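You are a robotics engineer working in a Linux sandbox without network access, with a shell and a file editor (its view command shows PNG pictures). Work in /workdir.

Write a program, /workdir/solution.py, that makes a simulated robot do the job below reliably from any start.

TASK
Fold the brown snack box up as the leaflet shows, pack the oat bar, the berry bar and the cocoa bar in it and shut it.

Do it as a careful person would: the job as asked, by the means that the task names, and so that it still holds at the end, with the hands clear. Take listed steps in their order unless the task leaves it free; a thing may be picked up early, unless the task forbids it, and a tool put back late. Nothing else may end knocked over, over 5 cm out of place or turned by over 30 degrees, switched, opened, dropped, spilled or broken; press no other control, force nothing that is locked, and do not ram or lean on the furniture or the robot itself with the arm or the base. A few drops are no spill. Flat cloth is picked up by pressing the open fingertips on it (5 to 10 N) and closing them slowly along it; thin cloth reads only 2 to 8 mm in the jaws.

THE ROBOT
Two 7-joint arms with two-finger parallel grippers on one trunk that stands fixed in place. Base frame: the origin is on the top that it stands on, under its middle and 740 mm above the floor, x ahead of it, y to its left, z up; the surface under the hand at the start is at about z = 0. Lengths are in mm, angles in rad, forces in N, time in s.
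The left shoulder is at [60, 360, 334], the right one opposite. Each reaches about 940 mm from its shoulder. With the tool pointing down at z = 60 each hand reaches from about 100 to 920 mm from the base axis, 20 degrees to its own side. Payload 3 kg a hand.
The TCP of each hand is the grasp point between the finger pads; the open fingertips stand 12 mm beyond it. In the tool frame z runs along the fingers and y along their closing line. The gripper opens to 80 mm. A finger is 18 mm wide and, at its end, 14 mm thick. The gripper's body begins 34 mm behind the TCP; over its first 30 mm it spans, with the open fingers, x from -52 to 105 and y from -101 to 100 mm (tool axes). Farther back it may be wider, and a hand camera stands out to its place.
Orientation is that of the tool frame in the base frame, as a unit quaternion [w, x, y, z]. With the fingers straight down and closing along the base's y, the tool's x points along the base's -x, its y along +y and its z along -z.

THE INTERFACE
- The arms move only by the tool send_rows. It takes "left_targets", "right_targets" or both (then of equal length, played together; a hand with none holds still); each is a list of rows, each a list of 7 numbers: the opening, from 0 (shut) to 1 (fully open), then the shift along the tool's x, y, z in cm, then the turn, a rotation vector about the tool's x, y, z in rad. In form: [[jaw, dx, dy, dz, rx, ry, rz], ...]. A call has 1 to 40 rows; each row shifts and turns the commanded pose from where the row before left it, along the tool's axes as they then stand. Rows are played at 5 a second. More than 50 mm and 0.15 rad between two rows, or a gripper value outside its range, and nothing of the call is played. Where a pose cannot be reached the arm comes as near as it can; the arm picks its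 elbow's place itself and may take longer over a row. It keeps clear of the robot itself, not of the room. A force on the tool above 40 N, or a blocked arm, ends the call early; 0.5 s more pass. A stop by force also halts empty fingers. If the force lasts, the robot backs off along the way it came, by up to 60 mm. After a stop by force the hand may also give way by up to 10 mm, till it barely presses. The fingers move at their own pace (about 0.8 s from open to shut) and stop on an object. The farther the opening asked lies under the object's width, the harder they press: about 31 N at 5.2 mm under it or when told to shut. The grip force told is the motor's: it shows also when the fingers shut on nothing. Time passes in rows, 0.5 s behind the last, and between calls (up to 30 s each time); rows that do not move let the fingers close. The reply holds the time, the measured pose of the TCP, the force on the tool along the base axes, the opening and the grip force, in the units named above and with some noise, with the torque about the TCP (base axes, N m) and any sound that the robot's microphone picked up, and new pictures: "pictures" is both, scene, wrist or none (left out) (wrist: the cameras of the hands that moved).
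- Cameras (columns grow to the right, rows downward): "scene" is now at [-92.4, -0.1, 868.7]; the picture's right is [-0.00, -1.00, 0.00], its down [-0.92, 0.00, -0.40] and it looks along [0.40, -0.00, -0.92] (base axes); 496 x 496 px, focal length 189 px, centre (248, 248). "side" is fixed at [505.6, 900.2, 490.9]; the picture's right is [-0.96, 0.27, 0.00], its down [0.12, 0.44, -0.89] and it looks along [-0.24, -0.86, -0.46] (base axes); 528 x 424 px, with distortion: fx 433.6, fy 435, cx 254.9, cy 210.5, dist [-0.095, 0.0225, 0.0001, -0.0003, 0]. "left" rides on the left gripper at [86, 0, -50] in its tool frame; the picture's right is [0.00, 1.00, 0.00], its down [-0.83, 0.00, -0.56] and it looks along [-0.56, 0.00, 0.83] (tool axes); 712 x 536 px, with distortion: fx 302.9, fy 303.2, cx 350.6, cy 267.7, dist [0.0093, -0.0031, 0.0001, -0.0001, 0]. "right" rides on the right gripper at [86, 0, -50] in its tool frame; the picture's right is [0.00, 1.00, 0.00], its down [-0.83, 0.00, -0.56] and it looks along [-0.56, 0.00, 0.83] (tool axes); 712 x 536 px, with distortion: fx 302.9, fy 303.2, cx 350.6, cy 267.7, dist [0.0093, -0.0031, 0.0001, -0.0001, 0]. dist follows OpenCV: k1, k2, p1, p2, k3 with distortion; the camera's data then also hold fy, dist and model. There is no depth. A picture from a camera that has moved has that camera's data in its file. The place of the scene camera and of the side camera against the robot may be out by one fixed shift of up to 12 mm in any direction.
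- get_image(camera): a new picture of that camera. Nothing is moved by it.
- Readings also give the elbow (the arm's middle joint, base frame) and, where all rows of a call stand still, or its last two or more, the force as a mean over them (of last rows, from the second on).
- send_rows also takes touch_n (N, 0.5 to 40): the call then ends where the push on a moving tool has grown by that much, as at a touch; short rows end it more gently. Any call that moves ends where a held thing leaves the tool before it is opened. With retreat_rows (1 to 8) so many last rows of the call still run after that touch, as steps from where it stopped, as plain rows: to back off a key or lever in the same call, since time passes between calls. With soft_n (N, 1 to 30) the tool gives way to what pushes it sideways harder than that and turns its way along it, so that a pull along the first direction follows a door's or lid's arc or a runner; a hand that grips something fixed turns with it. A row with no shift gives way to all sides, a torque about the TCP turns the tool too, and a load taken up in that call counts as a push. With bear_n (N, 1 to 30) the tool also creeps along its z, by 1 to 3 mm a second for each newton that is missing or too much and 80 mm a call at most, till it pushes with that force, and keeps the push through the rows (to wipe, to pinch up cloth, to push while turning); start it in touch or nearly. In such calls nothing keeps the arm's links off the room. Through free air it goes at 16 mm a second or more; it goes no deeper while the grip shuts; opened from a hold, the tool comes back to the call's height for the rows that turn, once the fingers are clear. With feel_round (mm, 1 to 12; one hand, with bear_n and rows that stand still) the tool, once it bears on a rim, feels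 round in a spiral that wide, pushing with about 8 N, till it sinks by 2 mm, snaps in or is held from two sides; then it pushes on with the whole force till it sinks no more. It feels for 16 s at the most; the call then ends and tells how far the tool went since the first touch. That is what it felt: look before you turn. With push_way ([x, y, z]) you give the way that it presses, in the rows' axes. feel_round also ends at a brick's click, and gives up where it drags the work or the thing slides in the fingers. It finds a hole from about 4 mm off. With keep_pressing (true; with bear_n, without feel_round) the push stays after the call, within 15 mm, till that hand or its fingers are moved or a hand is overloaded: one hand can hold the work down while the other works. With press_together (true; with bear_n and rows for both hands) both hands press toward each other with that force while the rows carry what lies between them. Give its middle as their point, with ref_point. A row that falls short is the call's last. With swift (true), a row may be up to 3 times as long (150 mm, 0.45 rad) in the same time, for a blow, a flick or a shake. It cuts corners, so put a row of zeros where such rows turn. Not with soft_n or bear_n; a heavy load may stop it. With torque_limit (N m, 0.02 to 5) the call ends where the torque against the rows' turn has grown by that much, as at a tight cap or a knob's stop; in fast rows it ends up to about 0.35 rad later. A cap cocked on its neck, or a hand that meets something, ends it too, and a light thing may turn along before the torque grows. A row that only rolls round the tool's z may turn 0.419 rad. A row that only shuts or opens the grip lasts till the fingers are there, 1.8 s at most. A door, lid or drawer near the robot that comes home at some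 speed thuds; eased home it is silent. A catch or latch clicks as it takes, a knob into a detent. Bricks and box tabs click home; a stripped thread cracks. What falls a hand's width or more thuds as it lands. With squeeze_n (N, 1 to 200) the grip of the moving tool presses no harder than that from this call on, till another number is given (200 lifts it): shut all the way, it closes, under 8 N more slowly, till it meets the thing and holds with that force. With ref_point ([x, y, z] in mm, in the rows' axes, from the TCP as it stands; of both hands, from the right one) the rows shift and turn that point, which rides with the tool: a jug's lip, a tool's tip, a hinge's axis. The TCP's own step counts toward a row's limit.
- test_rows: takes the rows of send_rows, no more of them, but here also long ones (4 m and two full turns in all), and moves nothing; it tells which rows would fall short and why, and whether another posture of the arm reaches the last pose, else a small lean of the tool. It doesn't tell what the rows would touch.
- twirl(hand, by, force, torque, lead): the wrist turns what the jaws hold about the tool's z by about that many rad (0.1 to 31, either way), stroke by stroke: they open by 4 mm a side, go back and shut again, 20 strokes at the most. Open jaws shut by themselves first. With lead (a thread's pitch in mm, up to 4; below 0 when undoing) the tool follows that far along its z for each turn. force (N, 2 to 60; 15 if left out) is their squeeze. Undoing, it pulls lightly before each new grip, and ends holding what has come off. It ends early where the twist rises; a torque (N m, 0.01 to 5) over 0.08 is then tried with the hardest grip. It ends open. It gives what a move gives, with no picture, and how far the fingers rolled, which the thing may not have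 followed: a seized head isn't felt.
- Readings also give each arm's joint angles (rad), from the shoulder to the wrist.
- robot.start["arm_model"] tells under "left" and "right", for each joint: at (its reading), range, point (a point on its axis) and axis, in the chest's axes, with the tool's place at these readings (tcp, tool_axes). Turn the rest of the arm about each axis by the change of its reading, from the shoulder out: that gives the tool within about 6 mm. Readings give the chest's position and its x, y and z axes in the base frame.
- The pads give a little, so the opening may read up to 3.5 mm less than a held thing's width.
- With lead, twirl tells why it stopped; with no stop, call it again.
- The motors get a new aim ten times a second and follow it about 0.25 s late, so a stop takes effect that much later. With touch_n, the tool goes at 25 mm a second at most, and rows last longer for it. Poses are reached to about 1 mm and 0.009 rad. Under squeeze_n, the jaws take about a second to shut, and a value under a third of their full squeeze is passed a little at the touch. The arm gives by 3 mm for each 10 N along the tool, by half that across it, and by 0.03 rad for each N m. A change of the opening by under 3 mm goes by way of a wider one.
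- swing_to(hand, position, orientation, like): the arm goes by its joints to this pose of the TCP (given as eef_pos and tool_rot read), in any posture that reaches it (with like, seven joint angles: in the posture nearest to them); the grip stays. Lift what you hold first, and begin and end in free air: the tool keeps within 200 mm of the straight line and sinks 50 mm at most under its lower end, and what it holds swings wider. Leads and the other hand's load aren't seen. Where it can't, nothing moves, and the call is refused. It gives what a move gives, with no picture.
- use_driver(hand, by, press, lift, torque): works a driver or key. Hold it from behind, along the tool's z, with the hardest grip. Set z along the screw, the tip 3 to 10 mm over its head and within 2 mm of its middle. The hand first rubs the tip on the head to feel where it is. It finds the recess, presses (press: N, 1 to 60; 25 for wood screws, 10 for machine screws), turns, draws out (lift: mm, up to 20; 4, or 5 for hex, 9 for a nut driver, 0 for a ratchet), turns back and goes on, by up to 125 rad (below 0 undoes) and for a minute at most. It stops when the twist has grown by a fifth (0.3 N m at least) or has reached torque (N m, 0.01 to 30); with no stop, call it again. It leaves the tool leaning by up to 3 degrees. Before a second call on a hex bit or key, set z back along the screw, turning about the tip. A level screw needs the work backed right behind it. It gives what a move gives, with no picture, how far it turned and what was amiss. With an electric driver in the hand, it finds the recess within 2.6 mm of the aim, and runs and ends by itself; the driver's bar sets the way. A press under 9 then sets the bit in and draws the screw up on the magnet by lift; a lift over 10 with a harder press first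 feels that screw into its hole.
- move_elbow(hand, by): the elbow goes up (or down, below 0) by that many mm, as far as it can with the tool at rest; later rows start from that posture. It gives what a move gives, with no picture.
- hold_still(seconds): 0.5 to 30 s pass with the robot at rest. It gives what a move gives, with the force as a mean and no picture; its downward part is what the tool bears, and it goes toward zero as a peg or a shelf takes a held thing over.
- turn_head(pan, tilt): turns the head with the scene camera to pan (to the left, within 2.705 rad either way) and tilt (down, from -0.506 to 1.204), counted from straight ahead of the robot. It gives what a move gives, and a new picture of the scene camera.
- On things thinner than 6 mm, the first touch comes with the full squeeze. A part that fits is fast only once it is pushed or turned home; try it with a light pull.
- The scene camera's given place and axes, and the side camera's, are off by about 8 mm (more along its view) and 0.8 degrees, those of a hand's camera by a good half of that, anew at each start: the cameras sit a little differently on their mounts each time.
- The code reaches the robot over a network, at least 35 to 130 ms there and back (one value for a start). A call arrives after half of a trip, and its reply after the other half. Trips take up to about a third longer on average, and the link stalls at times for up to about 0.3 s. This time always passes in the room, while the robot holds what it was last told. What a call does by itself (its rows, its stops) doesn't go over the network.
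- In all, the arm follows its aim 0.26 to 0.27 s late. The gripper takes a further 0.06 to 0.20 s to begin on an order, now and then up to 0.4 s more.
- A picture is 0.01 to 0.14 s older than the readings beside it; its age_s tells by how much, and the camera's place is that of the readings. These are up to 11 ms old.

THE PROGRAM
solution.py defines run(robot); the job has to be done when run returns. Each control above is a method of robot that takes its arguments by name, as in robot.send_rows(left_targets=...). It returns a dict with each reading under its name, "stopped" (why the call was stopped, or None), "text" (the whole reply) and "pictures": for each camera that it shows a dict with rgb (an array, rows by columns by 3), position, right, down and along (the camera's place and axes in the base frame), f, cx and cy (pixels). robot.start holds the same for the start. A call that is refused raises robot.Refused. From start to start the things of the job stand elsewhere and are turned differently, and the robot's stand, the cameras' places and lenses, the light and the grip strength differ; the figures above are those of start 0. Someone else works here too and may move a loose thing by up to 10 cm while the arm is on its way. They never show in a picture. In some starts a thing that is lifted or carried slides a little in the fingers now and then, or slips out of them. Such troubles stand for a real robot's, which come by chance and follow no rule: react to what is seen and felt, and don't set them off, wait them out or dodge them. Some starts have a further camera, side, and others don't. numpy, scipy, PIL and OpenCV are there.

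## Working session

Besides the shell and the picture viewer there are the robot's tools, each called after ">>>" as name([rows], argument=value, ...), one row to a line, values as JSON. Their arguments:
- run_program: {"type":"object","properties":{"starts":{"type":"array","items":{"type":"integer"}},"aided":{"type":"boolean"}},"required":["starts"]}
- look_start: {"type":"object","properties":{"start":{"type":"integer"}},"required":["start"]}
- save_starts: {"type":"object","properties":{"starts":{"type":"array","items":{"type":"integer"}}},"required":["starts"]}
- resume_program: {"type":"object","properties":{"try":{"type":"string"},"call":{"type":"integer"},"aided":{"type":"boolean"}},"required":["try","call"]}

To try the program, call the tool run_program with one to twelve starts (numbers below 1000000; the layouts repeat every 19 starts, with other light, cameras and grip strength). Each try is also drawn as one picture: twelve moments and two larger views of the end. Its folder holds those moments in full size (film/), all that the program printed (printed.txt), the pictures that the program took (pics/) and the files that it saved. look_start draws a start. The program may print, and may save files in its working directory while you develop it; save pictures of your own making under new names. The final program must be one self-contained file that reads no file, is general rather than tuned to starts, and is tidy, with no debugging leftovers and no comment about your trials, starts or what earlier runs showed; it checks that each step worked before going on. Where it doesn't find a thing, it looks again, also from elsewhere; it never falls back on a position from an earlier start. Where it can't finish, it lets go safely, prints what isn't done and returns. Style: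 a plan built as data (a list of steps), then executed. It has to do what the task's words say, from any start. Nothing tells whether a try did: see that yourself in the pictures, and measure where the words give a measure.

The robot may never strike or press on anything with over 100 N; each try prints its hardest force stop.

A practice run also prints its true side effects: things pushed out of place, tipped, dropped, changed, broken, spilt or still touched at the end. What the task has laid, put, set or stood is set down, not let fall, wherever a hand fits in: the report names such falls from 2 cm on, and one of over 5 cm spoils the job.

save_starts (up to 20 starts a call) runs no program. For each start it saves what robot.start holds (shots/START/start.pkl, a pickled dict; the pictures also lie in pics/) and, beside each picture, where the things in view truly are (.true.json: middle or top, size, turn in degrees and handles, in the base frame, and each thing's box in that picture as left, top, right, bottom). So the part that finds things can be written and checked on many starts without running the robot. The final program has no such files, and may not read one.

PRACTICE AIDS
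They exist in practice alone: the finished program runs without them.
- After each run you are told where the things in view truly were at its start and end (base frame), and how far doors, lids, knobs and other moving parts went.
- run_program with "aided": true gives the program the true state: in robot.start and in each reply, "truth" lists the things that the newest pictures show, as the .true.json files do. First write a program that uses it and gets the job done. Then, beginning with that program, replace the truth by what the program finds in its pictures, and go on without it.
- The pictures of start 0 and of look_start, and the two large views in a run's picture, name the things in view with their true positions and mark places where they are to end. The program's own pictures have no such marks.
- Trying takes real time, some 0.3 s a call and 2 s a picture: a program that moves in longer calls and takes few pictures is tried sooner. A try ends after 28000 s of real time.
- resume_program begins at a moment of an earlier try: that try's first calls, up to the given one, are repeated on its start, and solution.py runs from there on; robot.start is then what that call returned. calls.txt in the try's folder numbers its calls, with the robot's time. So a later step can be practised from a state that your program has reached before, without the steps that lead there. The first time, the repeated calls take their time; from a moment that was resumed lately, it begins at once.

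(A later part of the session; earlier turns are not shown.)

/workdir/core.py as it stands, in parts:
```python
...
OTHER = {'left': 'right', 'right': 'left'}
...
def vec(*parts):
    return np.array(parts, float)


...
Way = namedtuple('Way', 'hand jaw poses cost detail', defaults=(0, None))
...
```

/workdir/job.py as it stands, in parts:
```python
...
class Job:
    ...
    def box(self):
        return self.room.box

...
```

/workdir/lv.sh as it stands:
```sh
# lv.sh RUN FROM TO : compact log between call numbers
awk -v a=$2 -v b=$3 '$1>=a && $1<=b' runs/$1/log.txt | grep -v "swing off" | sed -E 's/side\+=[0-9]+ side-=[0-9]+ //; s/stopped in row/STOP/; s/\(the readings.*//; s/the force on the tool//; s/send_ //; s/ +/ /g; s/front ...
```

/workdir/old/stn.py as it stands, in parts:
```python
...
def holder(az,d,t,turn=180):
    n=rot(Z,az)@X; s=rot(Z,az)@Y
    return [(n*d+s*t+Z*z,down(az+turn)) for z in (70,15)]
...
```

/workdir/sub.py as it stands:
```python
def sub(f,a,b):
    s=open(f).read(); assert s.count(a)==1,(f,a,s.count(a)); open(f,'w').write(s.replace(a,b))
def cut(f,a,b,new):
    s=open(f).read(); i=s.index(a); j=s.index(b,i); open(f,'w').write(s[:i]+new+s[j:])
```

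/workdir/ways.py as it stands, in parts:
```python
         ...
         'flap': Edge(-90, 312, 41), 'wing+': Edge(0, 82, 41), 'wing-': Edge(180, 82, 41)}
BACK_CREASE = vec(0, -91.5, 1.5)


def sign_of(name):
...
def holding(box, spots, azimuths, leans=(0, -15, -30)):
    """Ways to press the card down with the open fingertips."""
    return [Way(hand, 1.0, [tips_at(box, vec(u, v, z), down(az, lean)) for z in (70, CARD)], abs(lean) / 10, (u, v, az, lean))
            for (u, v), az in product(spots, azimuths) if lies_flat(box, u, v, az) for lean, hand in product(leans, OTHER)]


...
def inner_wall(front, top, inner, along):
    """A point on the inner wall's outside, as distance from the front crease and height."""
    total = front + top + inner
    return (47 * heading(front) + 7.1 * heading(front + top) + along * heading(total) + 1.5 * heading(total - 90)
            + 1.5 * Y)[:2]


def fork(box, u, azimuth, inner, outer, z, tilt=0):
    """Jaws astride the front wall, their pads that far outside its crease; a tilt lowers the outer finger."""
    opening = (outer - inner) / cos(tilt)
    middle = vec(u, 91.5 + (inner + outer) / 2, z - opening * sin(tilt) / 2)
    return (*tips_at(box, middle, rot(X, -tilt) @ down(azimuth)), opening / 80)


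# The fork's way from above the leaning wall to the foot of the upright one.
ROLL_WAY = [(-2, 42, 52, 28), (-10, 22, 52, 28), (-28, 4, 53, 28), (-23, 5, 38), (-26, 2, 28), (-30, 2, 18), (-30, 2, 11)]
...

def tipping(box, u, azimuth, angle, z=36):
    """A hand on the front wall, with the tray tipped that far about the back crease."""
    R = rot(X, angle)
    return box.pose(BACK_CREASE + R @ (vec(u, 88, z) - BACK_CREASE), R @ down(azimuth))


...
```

```bash
cd /workdir && sh lv.sh 109_start57 328 360 230; sh lv.sh 109_start37 672 740 200
```

```text
 328 569.6 @@ (283.2,-59.6,-0.1) fe+=108 fe-=110 be+=86 be-=84 front=91 top=77 inner=6
 329 571.2 l [25.8 80. 58.3] F [-0.3 -0.6 20.7] w 28.9 | hold [-2.5 1.4 16.7] dq 0.002
 330 571.2 @@ (283.2,-59.6,-0.1) fe+=103 fe-=108 be+=86 be-=84 front=88 top=90 inner=11
 331 572.4 l [26.5 79.1 59.7] F [0.9 0.3 4.7] w 31.4 | hold [-0.1 -0.5 3.2] dq 0.005 STOP 3 (left hand): passed its limit at 55 N 
 331 572.4 !! TROUBLE the left hand was stopped: STOP 3 (left hand): passed its limit at 55 N 
 332 573.8 l [26.2 80. 84.5] F [0.4 0.5 0.7] w 31.5 | hold [ 0.6 -1.1 1.3] dq 0.002
 333 574.6 r [ 18.3 -122. 29.9] F [-0.7 0.2 0. ] w 79.5
 334 575.6 r [ 17.4 -121.7 85.2] F [-0.3 0.4 -0.3] w 79.5
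 335 578.7 swing r [ 45.4 -318.7 370.2] F [ 0.2 -0.2 -0.8] w 79.5
 336 580.1 l [27. 79.9 84.3] F [-0.8 0.8 1.1] w 80.2
 337 581.9 swing l [-58.6 74.9 249.2] F [-0.9 -0.5 -0.4] w 80.2
 339 581.9 fit_box [72, 73] (280.8,-62.8,-1.6) fe+=84 fe-=89 be+=5 front=88 top=4 inner=36 back=5 wing+=55 wing-=60 err [ 0.4 29.4] -0.3 be+-81 be--85 front+40 top-45 inner+35 back+5 wing++55 wing-+60 [199. 181.] 1.9s
 339 581.9 !! TROUBLE there is no room for both hands
 340 585.6 swing l [-58. 52. 249.3] F [-0.7 -0.2 -0.2] w 80.2
 342 585.6 fit_box [74, 75] None true (279.8,-92.2,-1.3) fe+=85 fe-=92 be+=86 be-=84 front=48 top=50 [214. 186.] 1.1s
 342 585.6 fit_box [74, 75] (280.7,-65.0,-1.5) fe+=83 fe-=89 be+=5 front=86 top=11 inner=34 back=5 wing+=55 wing-=59 err [ 0.3 27.2] -0.2 be+-81 be--85 front+38 top-38 inner+33 wing++55 wing-+58 [212. 187.] 1.1s
 342 585.6 find_box [74, 75] (280.7,-65.0,-1.5) fe+=83 fe-=89 be+=5 front=86 top=11 inner=34 back=5 wing+=55 wing-=59 err [ 0.3 27.2] -0.2 be+-81 be--85 front+38 top-38 inner+33 wing++55 wing-+58 [212. 187.] 1.6s
 342 585.6 !! TROUBLE there is no room for both hands
 343 589.9 swing l [-57.6 52.3 249.3] F [ 0.3 -0.5 0.2] w 80.2
 345 589.9 fit_box [76, 77] None true (279.8,-92.2,-1.3) fe+=85 fe-=92 be+=86 be-=84 front=48 top=50 [211. 186.] 1.0s
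 345 589.9 fit_box [76, 77] (281.0,-66.6,-1.5) fe+=81 fe-=89 be+=5 front=84 top=12 inner=36 back=4 wing+=56 wing-=57 err [ 0.6 25.7] -0.2 be+-81 be--85 front+36 top-38 inner+35 wing++56 wing-+57 [211. 187.] 1.0s
 345 589.9 find_box [76, 77] (281.0,-66.6,-1.5) fe+=81 fe-=89 be+=5 front=84 top=12 inner=36 back=4 wing+=56 wing-=57 err [ 0.6 25.7] -0.2 be+-81 be--85 front+36 top-38 inner+35 wing++56 wing-+57 [211. 187.] 1.4s
 345 589.9 !! TROUBLE there is no room for both hands
 346 593.9 swing l [-57.8 52.8 249.4] F [0.4 0.9 1.1] w 80.2
 348 593.9 fit_box [78, 79] None true (279.8,-92.2,-1.3) fe+=85 fe-=92 be+=86 be-=84 front=48 top=50 [212. 187.] 1.3s
 348 593.9 fit_box [78, 79] (281.0,-67.7,-1.5) fe+=80 fe-=89 be+=4 front=82 top=19 inner=31 back=4 wing+=56 wing-=56 err [ 0.6 24.5] -0.2 fe+-5 be+-81 be--84 front+34 top-31 inner+29 wing++56 wing-+56 [211. 187.] 1.2s
 348 593.9 find_box [78, 79] (281.0,-67.7,-1.5) fe+=80 fe-=89 be+=4 front=82 top=19 inner=31 back=4 wing+=56 wing-=56 err [ 0.6 24.5] -0.2 fe+-5 be+-81 be--84 front+34 top-31 inner+29 wing++56 wing-+56 [211. 187.] 1.7s
 348 593.9 !! TROUBLE there is no room for both hands
 349 598.3 swing l [-57.9 54. 249.4] F [-0.4 -0.5 0.3] w 80.2
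 351 598.3 fit_box [80, 81] None true (279.8,-92.2,-1.3) fe+=85 fe-=92 be+=86 be-=84 front=48 top=50 [211. 188.] 1.0s
 351 598.3 fit_box [80, 81] (281.2,-69.6,-1.4) fe+=78 fe-=89 be+=11 be-=23 front=79 top=19 inner=34 back=4 wing+=56 wing-=54 err [ 0.9 22.6] -0.2 fe+-7 be+-74 be--61 front+31 top-30 inner+33 wing++56 wing-+54 [210. 187.] 1.5s
 351 598.3 find_box [80, 81] (281.2,-69.6,-1.4) fe+=78 fe-=89 be+=11 be-=23 front=79 top=19 inner=34 back=4 wing+=56 wing-=54 err [ 0.9 22.6] -0.2 fe+-7 be+-74 be--61 front+31 top-30 inner+33 wing++56 wing-+54 [210. 187.] 2.0s
 351 598.3 begin 37 l[-89,-50,-90,45,1]
 352 603.3 l [-58.1 55.9 249.3] F [0.4 0.4 0.3] w 40.0
 353 606.8 swing l [-88.3 -49.7 84.6] F [ 0.2 0.5 -0.9] w 40.0
 354 606.8 fit_box [82] (281.8,-87.9,-1.3) fe+=78 fe-=89 be+=11 be-=23 front=79 top=19 inner=34 back=4 wing+=56 wing-=54 err [1.9 4.3] 0.0 fe+-7 be+-74 be--61 front+31 top-30 inner+33 wing++56 wing-+54 [43. 38.] 0.1s
 355 606.8 fit_box [82, 83] (281.4,-87.9,-1.3) fe+=78 fe-=89 be+=11 be-=23 front=79 top=19 inner=34 back=3 wing+=57 wing-=53 err [1.5 4.4] -0.0 fe+-7 be+-74 be--61 front+31 top-30 inner+33 wing++57 wing-+53 [43. 38.] 0.1s
 355 606.8 !! TROUBLE the box is not where it was
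 356 608.7 l [-89.9 -31.4 84.7] F [-0.4 -0.4 -0.7] w 79.9
 357 616.1 swing l [ 28. 108.3 249.4] F [-0.1 0.6 0. ] w 79.9
 359 616.1 fit_box [84, 85] (280.7,-87.4,-1.4) fe+=105 fe-=89 be+=78 be-=23 front=47 top=58 back=2 wing+=31 wing-=53 err [0.8 4.8] -0.2 fe++20 be+-8 be--61 top+8 wing++31 wing-+52 [197. 190.] 1.4s
 359 616.1 == END
 672 1070.6 find_bar [144] cocoa [ 505.2 -467.5 0. 181.6] err [-1.2 0.5 0. ] 0.6 0.2s
 673 1072.0 r [ 185.6 -500.5 34.6] F [-0.1 0.5 -0.1] w 0.0
 674 1074.6 r [ 185.6 -500.4 31.2] F [-1. 0.1 5.9] w 0.0 bear_n=5
 675 1077.6 r [ 185.6 -544.7 31.2] F [-0.8 2.1 5. ] w 0.0 bear_n=5
 676 1078.7 r [ 185.1 -545.6 98.7] F [ 0.9 -0.1 -0.8] w 0.0
 676 1078.7 !! TROUBLE the cocoa bar is hard to reach
 677 1082.1 swing r [ 12.8 -409.3 370.4] F [ 0.5 0.3 -0.7] w 0.0
 678 1085.0 swing l [ 57.4 -1.1 249.2] F [0. 0.4 0.3] w 79.5
 680 1085.0 fit_box [145, 146] (313.7,31.1,0.6) fe+=82 fe-=82 be+=87 be-=86 front=87 top=80 inner=82 back=30 lid=-2 flap=58 wing+=93 wing-=90 err [-0.5 -0.9] -0.1 fe+-8 fe--8 top-6 inner-11 [194. 190.
 681 1088.5 swing l [-28.5 499.4 380.3] F [-0.2 0.7 -0.4] w 79.5
 684 1088.5 find_bar [147, 148, 149] cocoa [ 503.7 -513.7 0. 1.4] err [0.4 2.7 0. ] -0.6 1.0s
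 684 1088.5 begin 34 r[504,-514,0,181,0]
 685 1091.2 r [ 12.5 -409.1 369.8] F [-0.7 0.1 0. ] w 52.0
 686 1093.6 swing r [ 184.4 -546.4 181. ] F [-0.1 -0.4 1.1] w 52.0
 687 1093.6 find_bar [150] cocoa [ 503.4 -512.2 0. 181.5] err [0.7 1.2 0. ] -0.5 0.1s
 688 1095.3 r [ 182.3 -545. 58.2] F [ 0.4 0.5 -0.3] w 52.0
 689 1097.4 r [ 183.8 -545. 19.2] F [ 0.3 0.2 -0.3] w 52.0 touch_n=4
 690 1099.0 r [ 183.8 -545. 19.3] F [-0.6 0.8 -0.5] w 35.6 squeeze_n=16
 691 1101.3 r [ 187. -545.9 152.5] F [ 1.5 -0.1 1.2] w 7.5 STOP 9 (right hand): the held thing left the tool; the commanded pose is now the measured one
 691 1101.3 !! TROUBLE the right hand was stopped: STOP 9 (right hand): the held thing left the tool; the commanded pose is now the measured one
 692 1102.5 r [ 186.2 -545.8 151.9] F [-0.7 0.1 -0.6] w 45.9 squeeze_n=200
 693 1105.1 swing r [ 12.3 -409.1 369.6] F [0.5 0.3 1. ] w 45.9
 694 1108.0 swing l [ 57.9 -1.1 249.4] F [-0.1 -0.4 -0.3] w 79.5
 696 1108.0 fit_box [151, 152] (313.7,31.1,0.6) fe+=82 fe-=82 be+=87 be-=87 front=86 top=79 inner=82 back=30 lid=-2 flap=58 wing+=93 wing-=90 err [-0.5 -0.9] -0.0 fe+-8 fe--8 top-7 inner-11 [194. 190.
 697 1111.5 swing l [-28.7 499.7 379.9] F [-0.3 -0.5 -0.9] w 79.5
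 700 1111.5 find_bar [153, 154, 155] cocoa [308.4 13.7 3. 0.6] err [ 188.8 -507.1 3. ] -0.4 0.6s
 701 1113.8 r [ 12.4 -409.2 369.5] F [0.1 0.5 0.1] w 79.6
 702 1116.5 swing r [ 58.2 -0. 239.2] F [ 0.2 -0.6 0.1] w 79.6
 703 1116.5 fit_box [156] (314.0,30.4,0.6) fe+=82 fe-=82 be+=88 be-=87 front=87 top=79 inner=82 back=30 lid=-2 flap=58 wing+=93 wing-=90 err [-0.2 -1.6] -0.0 fe+-7 fe--8 top-7 inner-11 [191. 186.] 0.1
 703 1116.5 find_bar [156] cocoa None 0.2s
 703 1116.5 !! TROUBLE the cocoa bar does not lie in its place in the box
 704 1118.0 swing r [ 57.9 -0.9 249.2] F [-0.3 0.8 0.9] w 79.6
 706 1118.0 fit_box [157, 158] (313.9,30.2,0.6) fe+=82 fe-=81 be+=88 be-=87 front=86 top=79 inner=82 back=30 lid=-2 flap=58 wing+=93 wing-=90 err [-0.3 -1.7] -0.0 fe+-7 fe--8 top-7 inner-11 [194. 190.
 707 1121.0 swing r [ 11.8 -407.9 369.6] F [ 0.3 -0.5 0. ] w 79.6
 710 1121.0 find_bar [159, 160, 161] cocoa [338.9 12.7 3. -3.5] err [ 158.3 -505.5 3. ] -4.5 0.7s
 710 1121.0 begin 53 r[339,13,3,177,0] bo17
 711 1123.4 r [ 12.1 -407.7 369.6] F [-1. 0.3 0.4] w 51.6
 712 1126.2 swing r [ 24.9 -17.8 92. ] F [ 0.5 0.4 -0.3] w 51.6
 713 1126.2 find_bar [162] cocoa None 0.1s
 713 1126.2 !! TROUBLE the cocoa bar is not where it was
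 714 1127.8 r [ 24.9 -17.9 92. ] F [-0.4 -0.2 0.9] w 79.5
 715 1129.8 swing r [ 57.8 -0.6 249.8] F [-0.1 -0.5 -0.6] w 79.5
 717 1129.8 fit_box [163, 164] (313.8,30.1,0.6) fe+=82 fe-=81 be+=89 be-=87 front=86 top=78 inner=82 back=30 lid=-2 flap=58 wing+=93 wing-=90 err [-0.4 -1.9] 0.0 fe+-8 fe--8 top-8 inner-11 [194. 190.]
 718 1132.8 swing r [ 11.4 -408.5 370.3] F [-0.5 0.8 0. ] w 79.5
 721 1132.8 find_bar [165, 166, 167] cocoa [338.5 12.8 3. -3.6] err [ 158.7 -505.6 3. ] -4.6 0.7s
 721 1132.8 begin 54 r[338,13,3,176,0] bo18
 722 1135.2 r [ 11.7 -408.3 370.3] F [-0.8 -0.3 -0.1] w 51.9
 723 1138.0 swing r [ 24.1 -16.6 92.3] F [-0.6 -0.5 -0.2] w 51.9
 724 1138.0 find_bar [168] cocoa None 0.1s
 724 1138.0 !! TROUBLE the cocoa bar is not where it was
 725 1139.4 r [ 24.2 -17.8 92.7] F [-0.7 0.6 0.6] w 79.8
 726 1141.3 swing r [ 58.5 -0.8 248.9] F [ 0.4 -0.4 -0.4] w 79.8
 728 1141.3 fit_box [169, 170] (314.0,29.9,0.6) fe+=82 fe-=81 be+=90 be-=87 front=86 top=78 inner=82 back=30 lid=-2 flap=58 wing+=93 wing-=90 err [-0.2 -2.1] 0.0 fe+-8 fe--8 top-8 inner-11 [194. 191.]
 729 1144.3 swing r [ 11.3 -408.6 369.7] F [-0.8 0. -0.6] w 79.8
 732 1144.3 find_bar [171, 172, 173] cocoa [309.7 13.7 3. 0.7] err [ 187.5 -507. 3. ] -0.3 0.7s
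 733 1148.3 swing r [ 58.2 -0.9 238.9] F [-0.2 -0.7 0.2] w 79.8
 734 1148.3 fit_box [174] (314.2,29.8,0.6) fe+=82 fe-=81 be+=90 be-=87 front=86 top=78 inner=82 back=29 lid=-2 flap=58 wing+=93 wing-=90 err [-0.1 -2.2] -0.0 fe+-8 fe--8 be++5 top-8 inner-11 [191. 188
 734 1148.3 find_bar [174] cocoa None 0.1s
 734 1148.3 !! TROUBLE the cocoa bar does not lie in its place in the box
 735 1149.7 swing r [ 58. -0.6 249.4] F [-0.3 -0.1 0.3] w 79.8
 737 1149.7 fit_box [175, 176] (314.1,29.7,0.7) fe+=82 fe-=81 be+=91 be-=87 front=86 top=77 inner=82 back=30 flap=58 wing+=93 wing-=90 err [-0.2 -2.3] 0.0 fe+-8 fe--9 be++6 top-9 inner-11 [194. 190.] 
 737 1149.7 == END
```

```bash
cd /workdir && cat ev.py looks.py sub.py; ls runs/*/looks*.pkl | cut -d/ -f2 | uniq | tr '\n' ' '; df -h . | tail -1
```

```text
import sys,glob,time
from looks import *
exec(''.join(open('/workdir/'+f).read() for f in('core.py','arms.py','ways.py','eyes.py')))
np.set_printoptions(suppress=True,precision=2,linewidth=200)
RUNS='100_start22 100_start24 100_start25 100_start26 100_start38 092_start20 092_start42 092_start46 092_start54 090_start23 090_start27 090_start35 090_start36 086_start21'.split()
def short(b): return f"({b.xy[0]:.1f},{b.xy[1]:.1f},{b.yaw:.1f}) "+' '.join(f"{n.replace('front ear','fe').replace('back ear','be')}={a:.0f}" for n,a in b.angles.items() if abs(a)>1.5)
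class Rec:
    def __init__(s,run):
        s.run=run; s.shots,s.calls=load(run); s.arms=Arms.__new__(Arms); s.arms.room=Room(); s.eyes=Eyes(s.arms)
        c=s.first('find_leaflet'); s.views(c['ids'])
    def cal(s): s.eyes.mounts=pickle.load(open('off.pkl','rb')).get(s.run) or pickle.load(open(f'runs/{s.run}/mounts.pkl','rb')); s.eyes.table_end=s.first('find_wall')['out']+(32 if s.run<'101' else 0); s.eyes.offsets=dict(s.eyes.mounts); s.eyes.slack=.2
    def know(s,c): s.arms.room.box=Box(**c['truth']['box']); s.arms.room.easel=c['truth']['easel']
    def first(s,fn): return next(c for c in s.calls if c['fn']==fn)
    def view(s,i):
        sh=s.shots[i]; s.arms.reply=sh['readings']; s.arms.jaw={h:s.arms.width(h)/80 for h in OTHER}; v=s.eyes.view(sh['camera'],pic(sh)); v.id=i; return v
    def views(s,ids): return [s.view(i) for i in ids]
def draw(v,pieces,signal='card',reach=3,z=2,mask=True):
    im=cv2.resize(v.picture['rgb'],None,fx=z,fy=z,interpolation=cv2.INTER_CUBIC)
    if mask:
        m=cv2.resize(np.uint8(v.robot<3000),None,fx=8*z,fy=8*z,interpolation=cv2.INTER_NEAREST)[:im.shape[0],:im.shape[1]]; cv2.drawContours(im,cv2.findContours(m,1,2)[0],-1,(0,200,255),1)
    if pieces:
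        e=v.edges(pieces,signal,reach); R,t=(np.array([p[i] for p in pieces])[e.piece] for i in(1,2)); P=(R@e.local[...,None])[...,0]+t
        for px,f,c in zip(v.project(P)[0],e.free,e.contrast): cv2.circle(im,tuple(np.int32((px+.5)*z-.5)),max(1,z-0),((0,255,0) if c>.5 else (255,0,0)) if f else ((255,255,0) if c>.5 else (255,0,255)),-1)
    return label(im,str(getattr(v,'id','')))
import pickle,cv2,numpy as np
def load(run):
    import glob
    shots={}; calls=[]
    for name in sorted(glob.glob(f'/workdir/runs/{run}/looks*.pkl')):
        f=open(name,'rb')
        try:
            while True:
                r=pickle.load(f)
                if r[0]=='shot': shots[r[1]]={'camera':r[2],'pic':r[3],'readings':r[4]}
                else:
                    calls.append(dict(zip(('fn','ids','args','out','truth','step','n'),r[1:])))
                    for i in r[2]:
                        if i in shots: shots[i].setdefault('step',r[6])
        except (EOFError,pickle.UnpicklingError): pass
    return shots,calls
def pic(s):
    p=dict(s['pic']); p['rgb']=cv2.imdecode(p['rgb'],1); return p
def sheet(ims,cols,name='/workdir/pics/m.png',w=None):
    w=w or 1400//cols; ims=[cv2.resize(i,(w,int(w*i.shape[0]/i.shape[1])),interpolation=cv2.INTER_AREA if i.shape[1]>w else cv2.INTER_CUBIC) for i in ims]; h=max(i.shape[0] for i in ims)
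    out=np.zeros((h*((len(ims)+cols-1)//cols),w*cols,3),np.uint8)
    for k,i in enumerate(ims): out[k//cols*h:k//cols*h+i.shape[0],k%cols*w:k%cols*w+w]=i
    cv2.imwrite(name,out[...,::-1])
def label(im,t): im=np.ascontiguousarray(im); cv2.putText(im,t,(3,14),0,0.45,(255,255,0),1,cv2.LINE_AA); return im
def sub(f,a,b):
    s=open(f).read(); assert s.count(a)==1,(f,a,s.count(a)); open(f,'w').write(s.replace(a,b))
def cut(f,a,b,new):
    s=open(f).read(); i=s.index(a); j=s.index(b,i); open(f,'w').write(s[:i]+new+s[j:])
086_start35 087_start21 088_start21 089_start35 090_start23 090_start27 090_start36 091_start27 093_start46 094_start8 095_start8 096_start8 097_start8 098_start8 099_start8 102_start66 102_start74 103_start57 104_start74 105_start70 106_start70 107_start65 108_start71 109_start21 109_start28 109_start29 109_start30 109_start31 109_start32 109_start33 109_start34 109_start37 109_start57 109_start70 109_start71 /dev/vda        252G  3.3G   78G   5% /
```

```bash
cd /workdir && cat core.py
```

```text
import math
from collections import namedtuple
from itertools import product

import cv2
import numpy as np
from scipy.spatial.transform import Rotation

X, Y, Z = np.eye(3)
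OTHER = {'left': 'right', 'right': 'left'}


class Trouble(Exception):
    """A step cannot be carried out."""


# ---------------------------------------------------------------- geometry

def vec(*parts):
    return np.array(parts, float)


def norm(v):
    return np.linalg.norm(v, axis=-1)


def sin(deg):
    return math.sin(math.radians(deg))


def cos(deg):
    return math.cos(math.radians(deg))


def wrap(deg, period=360):
    return (deg + period / 2) % period - period / 2


def rot(axis, deg):
    x, y, z = axis
    K = np.array([[0, -z, y], [z, 0, -x], [-y, x, 0]])
    return np.eye(3) + sin(deg) * K + (1 - cos(deg)) * K @ K


def rotvec(R):
    return Rotation.from_matrix(R).as_rotvec()


def heading(deg):
    return vec(cos(deg), sin(deg), 0)


def down(azimuth, lean=0, roll=0):
    """Fingers down, the camera toward azimuth; lean > 0 tips the wrist to the camera's side."""
    return rot(Z, azimuth) @ rot(Y, lean) @ rot(X, roll) @ np.diag([1., -1, -1])


def between(a, b, step, turn=0.14):
    """Evenly spaced poses after a, up to and including b."""
    rv = rotvec(a[1].T @ b[1])
    n = max(1, math.ceil(max(norm(b[0] - a[0]) / step, norm(rv) / turn)))
    return [(a[0] + (b[0] - a[0]) * k / n, a[1] @ Rotation.from_rotvec(rv * k / n).as_matrix())
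            for k in range(1, n + 1)]


# ---------------------------------------------------------------- the arms

DH = [(0, 334, 0), (0, 0, -90), (0, 316, 90), (82.5, 0, 90), (-82.5, 384, -90), (0, 0, 90), (88, 0, 90)]
SIGN = {'right': vec(1, 1, 1, -1, 1, -1, 1), 'left': vec(-1, 1, -1, -1, -1, -1, -1)}
ZERO = vec(0, 0, 0, 0, 0, math.pi, 0)
LIMITS = np.array([[-2.862, 2.862], [-1.728, 1.728], [-2.862, 2.862], [0.105, 3.037],
                   [-2.862, 2.862], [-0.576, 3.124], [-3.648, 2.077]])
BASE = {'left': vec(60, 360, 0), 'right': vec(60, -360, 0)}
TOOL = np.array([[-1, 0, 0, 0], [0, -1, 0, 0], [0, 0, 1, 207], [0, 0, 0, 1.]])
HAND, FINGER = 8, 9
# Spheres that cover an arm: link, centre in the link's frame, radius.
SPHERES = np.array(
    [(0, 0, 0, 20, 75), (0, 0, 0, 80, 65), (0, 0, 0, 140, 58), (0, -70, 30, 25, 55), (0, -70, -30, 25, 55),
     (1, 0, -75, 0, 56), (1, 0, -30, 0, 60), (1, 0, -25, -70, 58), (1, 0, 0, -130, 60),
     (2, 0, 0, 30, 58), (2, 0, 0, 75, 56), (2, 0, -70, 25, 58), (2, 0, -130, 0, 58), (2, 0, -180, 0, 56),
     (3, 0, 0, -100, 58), (3, 25, 15, -55, 56), (3, 82, 58, 0, 54), (3, 82, 25, 0, 55),
     (4, 0, 0, 25, 55), (4, 0, 0, 58, 54), (4, -55, 50, 15, 56), (4, -82, 100, 0, 57),
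     (5, 0, 35, 0, 50), (5, 0, 82, 0, 49), (5, 0, 0, -230, 56), (5, 0, 35, -180, 52), (5, 0, 72, -135, 34),
     (5, 0, 85, -95, 32), (5, 0, 88, -55, 38),
     (6, 0, 0, 5, 50), (6, 45, 0, 0, 50), (6, 88, 38, 0, 45), (6, 88, -10, 0, 46),
     (7, 0, 0, 70, 46), (7, 0, 55, 85, 28), (7, 0, -55, 85, 28)]
    + [(HAND, 0, y, z, r) for y in range(-80, 81, 20) for z, r in ((-55, 23), (-85, 28))]
    + [(HAND, -35, 0, -54, 21), (HAND, -35, 0, -70, 21), (HAND, 45, 0, -88, 14), (HAND, 66, 0, -78, 12),
       (HAND, 88, 0, -66, 23)]
    + [(FINGER, 0, s * y, z, r) for s in (1, -1) for y, z, r in ((8, 3, 10), (10, -18, 13))], float)
LINK, RADIUS = SPHERES[:, 0].astype(int), SPHERES[:, 4]
MAST = np.array([(0, 0, 15, 48), (0, 0, 55, 40), (50, 10, 90, 18), (50, -10, 90, 18)]
                + [(x, 0, 90, 28) for x in (20, -20, -60, -100)]
                + [(-6 - 0.195 * (z - 100), 0, z, 21) for z in range(110, 860, 20)], float)


def frames(hand, Q):
    """Frames of the base, the seven links and the tool for each row of joint angles."""
    angles = SIGN[hand] * Q + ZERO
    c, s = np.cos(angles), np.sin(angles)
    F = np.zeros((len(Q), 9, 4, 4))
    F[:, 0] = np.eye(4)
    F[:, 0, :3, 3] = BASE[hand]
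    for j, (a, d, twist) in enumerate(DH):
        ca, sa = round(cos(twist)), round(sin(twist))
        T = np.zeros((len(Q), 4, 4))
        T[:, 0, 0], T[:, 0, 1] = c[:, j], -s[:, j]
        T[:, 1, 0], T[:, 1, 1] = s[:, j] * ca, c[:, j] * ca
        T[:, 2, 0], T[:, 2, 1] = s[:, j] * sa, c[:, j] * sa
        T[:, :, 2:] = [[0, a], [-sa, -sa * d], [ca, ca * d], [0, 1]]
        F[:, j + 1] = F[:, j] @ T
    F[:, 8] = F[:, 7] @ TOOL
    return F


def tool_pose(hand, q):
    T = frames(hand, q[None])[0, 8]
    return T[:3, 3], T[:3, :3]


def solve(hand, P, R, Q, pull=0):
    """Joint angles near Q for the poses P, R, and which of them were reached."""
    rest, Q = Q, Q.copy()
    todo = np.arange(len(Q))
    for k in range(pull + 14):
        F = frames(hand, Q[todo])
        miss = np.c_[(P[todo] - F[:, 8, :3, 3]) / 300, rotvec(R[todo] @ F[:, 8, :3, :3].transpose(0, 2, 1))]
        if k >= pull:
            off = np.abs(miss).max(1) > 1e-3
            todo, F, miss = todo[off], F[off], miss[off]
            if not len(todo):
                break
        axes = F[:, 1:8, :3, 2] * SIGN[hand][:, None]
        Jt = np.concatenate([np.cross(axes, (F[:, 8:, :3, 3] - F[:, 1:8, :3, 3]) / 300), axes], 2)
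        J = Jt.transpose(0, 2, 1)
        drift = (0.7 * (k < pull) * (rest[todo] - Q[todo]))[..., None]
        step = (drift + Jt @ np.linalg.solve(J @ Jt + 1e-5 * np.eye(6), miss[..., None] - J @ drift))[..., 0]
        Q[todo] += step * np.minimum(1, 0.5 / (np.abs(step).max(1, keepdims=True) + 1e-9))
    reached = np.ones(len(Q), bool)
    reached[todo] = False
    return Q, reached


def usual_posture(hand, P, R, swivel):
    wrist, sign = P - R[:, :, 2] * 207 - BASE[hand], SIGN[hand][0]
    bearing = np.arctan2(wrist[:, 1], wrist[:, 0])
    roll = math.pi - sign * (np.arctan2(-R[:, 0, 1], R[:, 1, 1]) + math.pi - bearing)
    one = np.ones(len(P))
    return np.c_[sign * bearing - 1.2 * swivel, 0.1 - 0.3 * np.abs(swivel) * one, 1.2 * swivel * one, 2.5 * one,
                 0.6 * swivel * one, 0.6 * one, (roll + 3.927) % (2 * math.pi) - 3.927]


def joint_room(Q):
    return np.minimum(Q - LIMITS[:, 0], LIMITS[:, 1] - Q).min(-1)


def spheres(hand, Q, jaw):
    centres = SPHERES[:, 1:4].copy()
    if hand == 'left':
        centres[np.isin(LINK, (1, 3, 5)), 1] *= -1
        centres[np.isin(LINK, (2, 4, 6)), 2] *= -1
    centres[LINK == FINGER, 1] += np.sign(centres[LINK == FINGER, 1]) * 40 * jaw
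    F = frames(hand, Q)[:, np.minimum(LINK, HAND)]
    return (F[..., :3, :3] @ centres[..., None])[..., 0] + F[..., :3, 3]


def distances(A, B):
    squares = (A * A).sum(-1)[..., None] + (B * B).sum(-1)[..., None, :] - 2 * A @ np.swapaxes(B, -1, -2)
    return np.sqrt(np.maximum(squares, 0))


def arms_apart(A, B):
    """Gap between two arms' spheres; hands are known better than links and may come closer."""
    sure = 15 * np.outer(LINK >= HAND, LINK >= HAND)
    return (distances(A, B) - (RADIUS[:, None] + RADIUS - sure)).min((-1, -2))


# ---------------------------------------------------------------- the box

def both_sides(name, parent, hinge, outward, outline):
    return {name + tag: (parent.replace('*', tag), (s * hinge[0], hinge[1]), (s * outward[0], outward[1]),
                         [(s * u, v) for u, v in outline][::s]) for tag, s in (('+', 1), ('-', -1))}


def symmetric(half):
    return half + [(-u, v) for u, v in half[::-1]]


# Panels of the flat blank in the box's frame (u across, v toward the front wall):
# parent, a point on the crease, direction away from the parent, outline.
PANELS = {
    'floor': (None, (0, -91.5), (0, 1), symmetric([(86.3, -91.5), (86.3, 91.5)])),
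    **both_sides('side', 'floor', (86.3, 0), (1, 0), [(86.3, -89), (135.3, -89), (135.3, 89), (86.3, 89)]),
    **both_sides('front ear', 'side*', (112, 88), (0, 1),
                 [(90.5, 89), (133, 89), (133, 129.5), (123, 149.5), (90.5, 149.5)]),
    **both_sides('back ear', 'side*', (112, -88), (0, -1),
                 [(91.5, -89), (91.5, -143.5), (123, -143.5), (133, -123.5), (133, -89)]),
    'front': ('floor', (0, 91.5), (0, 1), symmetric([(88.5, 91.5), (88.5, 138.5)])),
    'top': ('front', (0, 138.5), (0, 1), symmetric([(86, 138.5), (86, 145.6)])),
    'inner': ('top', (0, 145.6), (0, 1), symmetric([(84.5, 145.6), (82, 192.5)])),
    'back': ('floor', (0, -91.5), (0, -1), symmetric([(88.5, -139), (88.5, -91.5)])),
    'lid': ('back', (0, -139), (0, -1), symmetric([(84, -312), (84, -139)])),
    'flap': ('lid', (0, -312), (0, -1), symmetric([(67, -353), (78, -312)])),
    **both_sides('wing', 'lid', (82, -225), (1, 0),
                 [(84, -306), (123, -291), (123, -187), (106, -159), (92, -147), (84, -145)])}
CARD, WALL = 3.0, 50.5
BAR, BATTERY = vec(120, 36, 19), vec(140, 68, 26)
SIZES = {'oat': BAR, 'berry': BAR, 'cocoa': BAR, 'battery': BATTERY}


class Box:
    """Where the box lies, how far each crease is folded and how far the tray is tipped back (degrees)."""

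    def __init__(self, xy=(0, 0), yaw=0, angles=None):
        self.xy, self.yaw = vec(*xy[:2]), yaw
        self.angles = {**dict.fromkeys(PANELS, 0.0), **(angles or {})}

    def moved(self, xy, yaw):
        return Box(xy, yaw, self.angles)

    def folded(self, angles):
        return Box(self.xy, self.yaw, {**self.angles, **angles})

    @property
    def R(self):
        return rot(Z, self.yaw)

    def at(self, *p):
        return np.r_[self.xy, 0] + self.R @ vec(*p)

    def local(self, p):
        return (p - np.r_[self.xy, 0]) @ self.R

    def pose(self, p, R):
        return self.at(*p), self.R @ R

    def placements(self):
        """For each panel the turn and shift that take its flat outline to where it is."""
        placed = {}
        for name, (parent, hinge, outward, _) in PANELS.items():
            R0, t0 = placed[parent] if parent else (self.R, np.r_[self.xy, 0])
            R, pivot = rot((outward[1], -outward[0], 0), self.angles[name]), vec(*hinge, CARD / 2)
            placed[name] = (R0 @ R, t0 + R0 @ (pivot - R @ pivot))
        return placed

    def outline(self, names=PANELS):
        return np.vstack([np.c_[PANELS[name][3], np.zeros(len(PANELS[name][3]))] @ R.T + t
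                          for name, (R, t) in self.placements().items() if name in names])

    def hull(self, names):
        """One upright block round these panels, from the table up."""
        points = self.local(self.outline(names))
        low, high = points.min(0) * (1, 1, 0), points.max(0)
        return self.R, self.at(*(low + high) / 2), (high - low) / 2

    def blocks(self):
        blocks = []
        for name, (R, t) in self.placements().items():
            outline = np.array(PANELS[name][3])
            low, high = outline.min(0), outline.max(0)
            blocks.append((R, t + R @ vec(*(low + high) / 2, CARD / 2), vec(*(high - low) / 2, CARD / 2)))
        return blocks


# ---------------------------------------------------------------- planning

def block_gap(P, radii, blocks):
    gap = np.full(P.shape[:-2], 999.0)
    for R, centre, half in blocks:
        d = np.abs((P - centre) @ R) - half
        gap = np.minimum(gap, (norm(np.maximum(d, 0)) + np.minimum(d.max(-1), 0) - radii).min(-1))
    return gap


def easel_gap(P, radii, xy, yaw):
    L = (P - np.r_[xy, 0]) @ rot(Z, yaw)
    faces = np.maximum(-0.879 * (L[..., 0] + 96.5) + 0.477 * L[..., 2], 0.986 * (L[..., 0] - 96.5) + 0.166 * L[..., 2])
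    section, end = np.maximum(faces, L[..., 2] - 265), np.abs(L[..., 1]) - 210
    outside = np.hypot(np.maximum(section, 0), np.maximum(end, 0))
    return (outside + np.minimum(np.maximum(section, end), 0) - radii).min(-1)


# One hand's way through some poses, as wished and as the arm would take it.
Way = namedtuple('Way', 'hand jaw poses cost detail', defaults=(0, None))
Track = namedtuple('Track', 'way Q spheres room cost')


class Room:
    """What the arms have to keep clear of."""

    def __init__(self):
        self.box, self.easel, self.things, self.carrier = Box(), None, {}, None
        self.wall, self.ahead = -555, 610
        self.failed = []        # postures from or to which the robot found no way

    def gaps(self, hand, Q, jaw, fingers=True):
        P = spheres(hand, Q, jaw)
        moving, outer = LINK >= 2, (LINK >= 5) & (fingers | (LINK < FINGER))
        M, O = P[:, moving], P[:, outer]
        gaps = {
            'joints': joint_room(Q) * 200,
            'mast': (distances(M, MAST[:, :3]) - RADIUS[moving, None] - MAST[:, 3]).min((1, 2)),
            'itself': (distances(O, P[:, LINK <= 1]) - RADIUS[outer, None] - RADIUS[LINK <= 1]).min((1, 2)),
            'other base': (norm(O - BASE[OTHER[hand]] - np.minimum(O[..., 2:], 100) * Z) - RADIUS[outer]).min(1) - 105,
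            'wall': (M[..., 1] - RADIUS[moving]).min(1) - self.wall,
            'ahead': (np.maximum(self.ahead - O[..., 0] + 0.3 * O[..., 2], O[..., 2] - 280) - RADIUS[outer]).min(1),
            'table': (O[..., 2] - RADIUS[outer]).min(1) + 10,
            'box': block_gap(O, RADIUS[outer], self.box.blocks()) + 10,
            'things': block_gap(O, RADIUS[outer], self.things.values()) + 10,
            'fingers': block_gap(P[:, LINK == FINGER], RADIUS[LINK == FINGER], self.things.values()) + 4}
        if self.easel:
            gaps['easel'] = easel_gap(M, RADIUS[moving], *self.easel)
        if hand == self.carrier:
            tool = frames(hand, Q)[:, None, 8, :3]
            bar = tool[..., 3] - 10 * Z + vec(-44, 0, 44)[:, None] * np.cross(tool[..., 1], Z)
            gaps['bar to easel'], gaps['bar to box'] = easel_gap(bar, 28, *self.easel), block_gap(bar, 22, self.box.blocks())
        return P, gaps

    def tracks(self, ways, ignore=(), swivels=(0, 0.35, -0.35, 0.7, -0.7)):
        """All postures that take the ways, best first; from its third pose on a way may move the box."""
        found = []
        for hand, jaw, count in sorted({(w.hand, w.jaw, len(w.poses)) for w in ways}):
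            group = [w for w in ways if (w.hand, w.jaw, len(w.poses)) == (hand, jaw, count)]
            index, swivel = np.repeat(np.arange(len(group)), len(swivels)), np.tile(swivels, len(group))
            P, R = (np.array([[pose[i] for pose in w.poses] for w in group]) for i in (0, 1))
            Q = usual_posture(hand, P[index, 0], R[index, 0], swivel)
            room, history = np.full(len(Q), 999.0), []
            for k in range(count):
                if not len(Q):
                    break
                Q, reached = solve(hand, P[index, k], R[index, k], Q, pull=0 if k else 8)
                S, gaps = self.gaps(hand, Q, jaw, fingers=False)
                wrist = P[index, k] - 207 * R[index, k, :, 2] - BASE[hand]
                gaps['cramped'] = np.maximum(norm(wrist[:, :2]) - 245, wrist[:, 2] - 470)
                room = np.min([room] + [gap for name, gap in gaps.items()
                                        if name not in ignore and (name != 'box' or k < 2)], 0)
                keep = reached & (room > 0)
                history = [(q[keep], s[keep]) for q, s in history + [(Q, S)]]
                Q, room, index, swivel = Q[keep], room[keep], index[keep], swivel[keep]
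            found += [Track(group[index[i]], np.array([q[i] for q, _ in history]), np.array([s[i] for _, s in history]),
                            room[i], group[index[i]].cost + 4 * abs(swivel[i])) for i in range(len(Q))]
        for hand, q in self.failed:
            found = [t._replace(cost=t.cost + 60 * (t.way.hand == hand and np.abs(t.Q[0] - q).max() < 0.2)) for t in found]
        return sorted(found, key=lambda t: -merit(t.room, t.cost))


AMPLE = 35


def merit(room, cost):
    return np.minimum(room, AMPLE) - cost


def best_pair(workers, holders, extra=lambda worker, holder: 0):
    """The tracks for two hands that leave the most room, and that room."""
    best = (-999, None, None, -999)
    for worker in workers:
        side, y = np.sign(BASE[worker.way.hand][1]), worker.way.poses[0][0][1]
        mates = [(t, worker.cost + t.cost + extra(worker.way.detail, t.way.detail) + max(0, side * (t.way.poses[0][0][1] - y) - 60) / 4)
                 for t in holders if t.way.hand != worker.way.hand]
        mates = [(t, cost) for t, cost in mates if merit(min(worker.room, t.room), cost) > best[0]]
        if not mates:
            continue
        cost, room = vec(*(c for _, c in mates)), vec(*(min(t.room, worker.room) for t, _ in mates))
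        alive = np.arange(len(mates))
        for k, held in [(k, -1) for k in range(len(worker.spheres))[::-1]] + [(0, 0)]:
            if len(alive):
                others = np.array([mates[i][0].spheres[held] for i in alive])
                room[alive] = np.minimum(room[alive], arms_apart(worker.spheres[k], others))
                alive = alive[merit(room[alive], cost[alive]) > best[0]]
        if len(alive):
            i = alive[np.argmax(merit(room[alive], cost[alive]))]
            best = (merit(room[i], cost[i]), worker, mates[i][0], room[i])
    return best[1:]
```

```bash
cd /workdir && mkdir -p old/c8 && cp core.py arms.py ways.py eyes.py job.py dbg.py old/c8/ && cat tfork.py && cat > t.py <<'E'
from sub import *
cut('ways.py',"# The fork's way from above","def tipping(box",'''def pushing_upright(front, top, inner):
    """Fork places that stand the leaning front wall up and end above the inner wall."""
    def behind(*angles, off=0):
        out, z = inner_wall(*angles, 36)
        return out + 14.3 + off, out + 54.3 + off, z

    if front > 70:
        return [(-30, 28, 80), (-30, 28, 52), (-26, 12, 38)]
    if front + top + inner > 104:       # the upper creases are limp, so the outer finger has to lift the wall
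        out, z = np.maximum(inner_wall(front, top, inner, 36), (-6, 64))
        return [(out + 28, out + 72, z), (4, 46, z), *SCOOP]
    return [behind(front, top, inner, off=12), behind(front, top, inner), behind((front + 83) / 2, top + 3, inner + 1),
            behind(83, min(top + 12, 66), min(inner + 4, 12)), behind(84, 72, 13), behind(85, 80, 15)]


SCOOP = [(2, 42, 55, 34), (-17, 21, 62, 34), (-33, 5, 64, 34), (-25, 5, 52, 25)]


def fork_ways(box):
    places = [(70, 110, 110), (70, 110, 68), *pushing_upright(*map(box.angles.get, FRONT))[-4::3], (-25, 15, 50), (-30, 10, 15)]
    forks = [Way(hand, 0.5, [fork(box, u, az, *at)[:2] for at in places], abs(u) / 10, (u, az))
             for u, az, hand in product((-48, -25, 0, 25, 48), (0, 180), OTHER)]
    return (forks, holding(box, list(product((-20, 0, 20), (-118, -170))), (90, -90), (0, -20)),
            lambda _, holder: abs(holder[1] + 118) / 8)


''')
sub('ways.py',"BACK_CREASE = vec(0, -91.5, 1.5)\n","BACK_CREASE = vec(0, -91.5, 1.5)\nFRONT = ('front', 'top', 'inner')\n")
E
grep -h "fit_box" runs/108_*/log.txt runs/105_*/log.txt | head -0; for r in runs/108_* runs/105_* runs/109_*; do awk '/== STEP 13/{f=1} /== STEP 14/{f=0} f&&/fit_box/{print; n++; if(n==1) exit}' $r/log.txt | sed -E 's/.*(front=[0-9]+[^e]*(inner=-?[0-9]+)?).*err(.*)\[.*/\1 \3/' | cut -c1-110; done
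```

```text
exec(''.join(open('/workdir/'+f).read() for f in('core.py','arms.py','ways.py')))
for ey,wall in ((-150,-790),(100,-545),(0,-600)):
  for dx,dy,yaw in ((0,0,0),(8,5,2),(-8,-5,-2)):
    room=Room(); room.easel=(vec(514,ey),0); room.wall=wall; room.things={'battery':block(Place(450,ey+320,0,-78),BATTERY)}
    room.box=b=Box((285+dx,-60+dy),yaw,{'side+':83,'side-':83,'front ear+':85,'front ear-':85,'back ear+':85,'back ear-':85,'front':40,'top':44,'inner':3})
    w,h,e=fork_ways(b); W,H,r=best_pair(room.tracks(w),room.tracks(h),e)
    print(ey,dx,W.way.hand,W.way.detail,H.way.detail,round(r),round(W.room),round(H.room))
front=37 top=35 inn  [-0.7 -0.7] 0.2 top-11 inner+12 
front=39 top=32 inn  [-1.6 -0.9] 0.1 top-10 inner+9 
front=39 top=34 inn  [ 0.9 -0.1] 0.2 top-11 inner+12 
front=38 top=35 inn  [ 0.7 -0.3] 0.2 top-11 inner+12 flap+13 
front=50 top=17 inn  [-1.8 -0.1] 0.1 top-17 inner+19 
front=50 top=17 inn  [-0.3 -0.4] -0.1 top-15 inner+15 
front=43 top=27 inn  [ 0.2 -0.1] 0.2 top-15 inner+17 
front=49 top=21 inn  [ 0.4 -0.2] 0.1 top-14 inner+16 
front=41 top=32 inn  [-1.5  0.4] -0.1 top-11 inner+13 
front=40 top=33 inn  [-0.4 -0.7] -0.2 top-13 inner+14 
front=38 top=33 inn  [0.3 0. ] 0.1 top-13 inner+14 
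front=40 top=32 inn  [-0.3  0.1] -0.1 top-12 inner+12 
front=39 top=32 inn  [-0.7  0.1] 0.0 top-13 inner+13 
front=38 top=36 inn  [0.8 0.6] -0.0 top-11 inner+10 
front=50 top=22 inn  [-0.1  0.5] 0.0 top-12 inner+12 
front=48 top=23 inn  [-0.7 -0.3] -0.2 top-11 inner+9 
front=49 top=21 inn  [ 0.4 -0.9] -0.1 top-13 inner+14 
front=43 top=26 inn  [-0.1  0.4] 0.1 top-16 inner+17 
front=38 top=34 inn  [-0.4 -0.4] 0.0 top-14 inner+14 
front=37 top=36 inn  [0.6 0.5] -0.0 top-12 inner+12 flap-5 
front=38 top=33 inn  [-1.1 -1.8] -0.2 top-13 inner+15 
front=50 top=20 inn  [-0.5  0.5] -0.1 top-12 inner+13 
front=49 top=16 inn  [-1.1 -0.9] -0.0 top-16 inner+16 
front=51 top=18 inn  [0.4 0.7] 0.1 top-16 inner+14 
front=39 top=35 inn  [-0.3 -0.8] -0.1 top-12 inner+7 
front=48 top=24 inn  [-0.4 -0.5] -0.0 top-9 inner+12 flap+25 
front=48 top=22 inn  [ 0.6 -0.1] 0.1 top-11 inner+13 
front=38 top=34 inn  [-0.9 -1. ] -0.1 top-10 inner+10 
front=49 top=21 inn  [-0.1  0.5] -0.0 top-14 inner+16 
front=46 top=28 inn  [ 0.8 -0.1] 0.1 top-12 inner+13 
front=48 top=20 inn  [-0.8 -1.5] -0.2 front ear--15 top-14 inner+17 
front=42 top=27 inn  [ 1. -0.] 0.2 top-15 inner+18 
front=39 top=35 inn  [-1.6 -0.6] -0.0 top-9 inner+8 
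front=39 top=34 inn  [-0.4  0.7] 0.2 top-12 inner+12 
```

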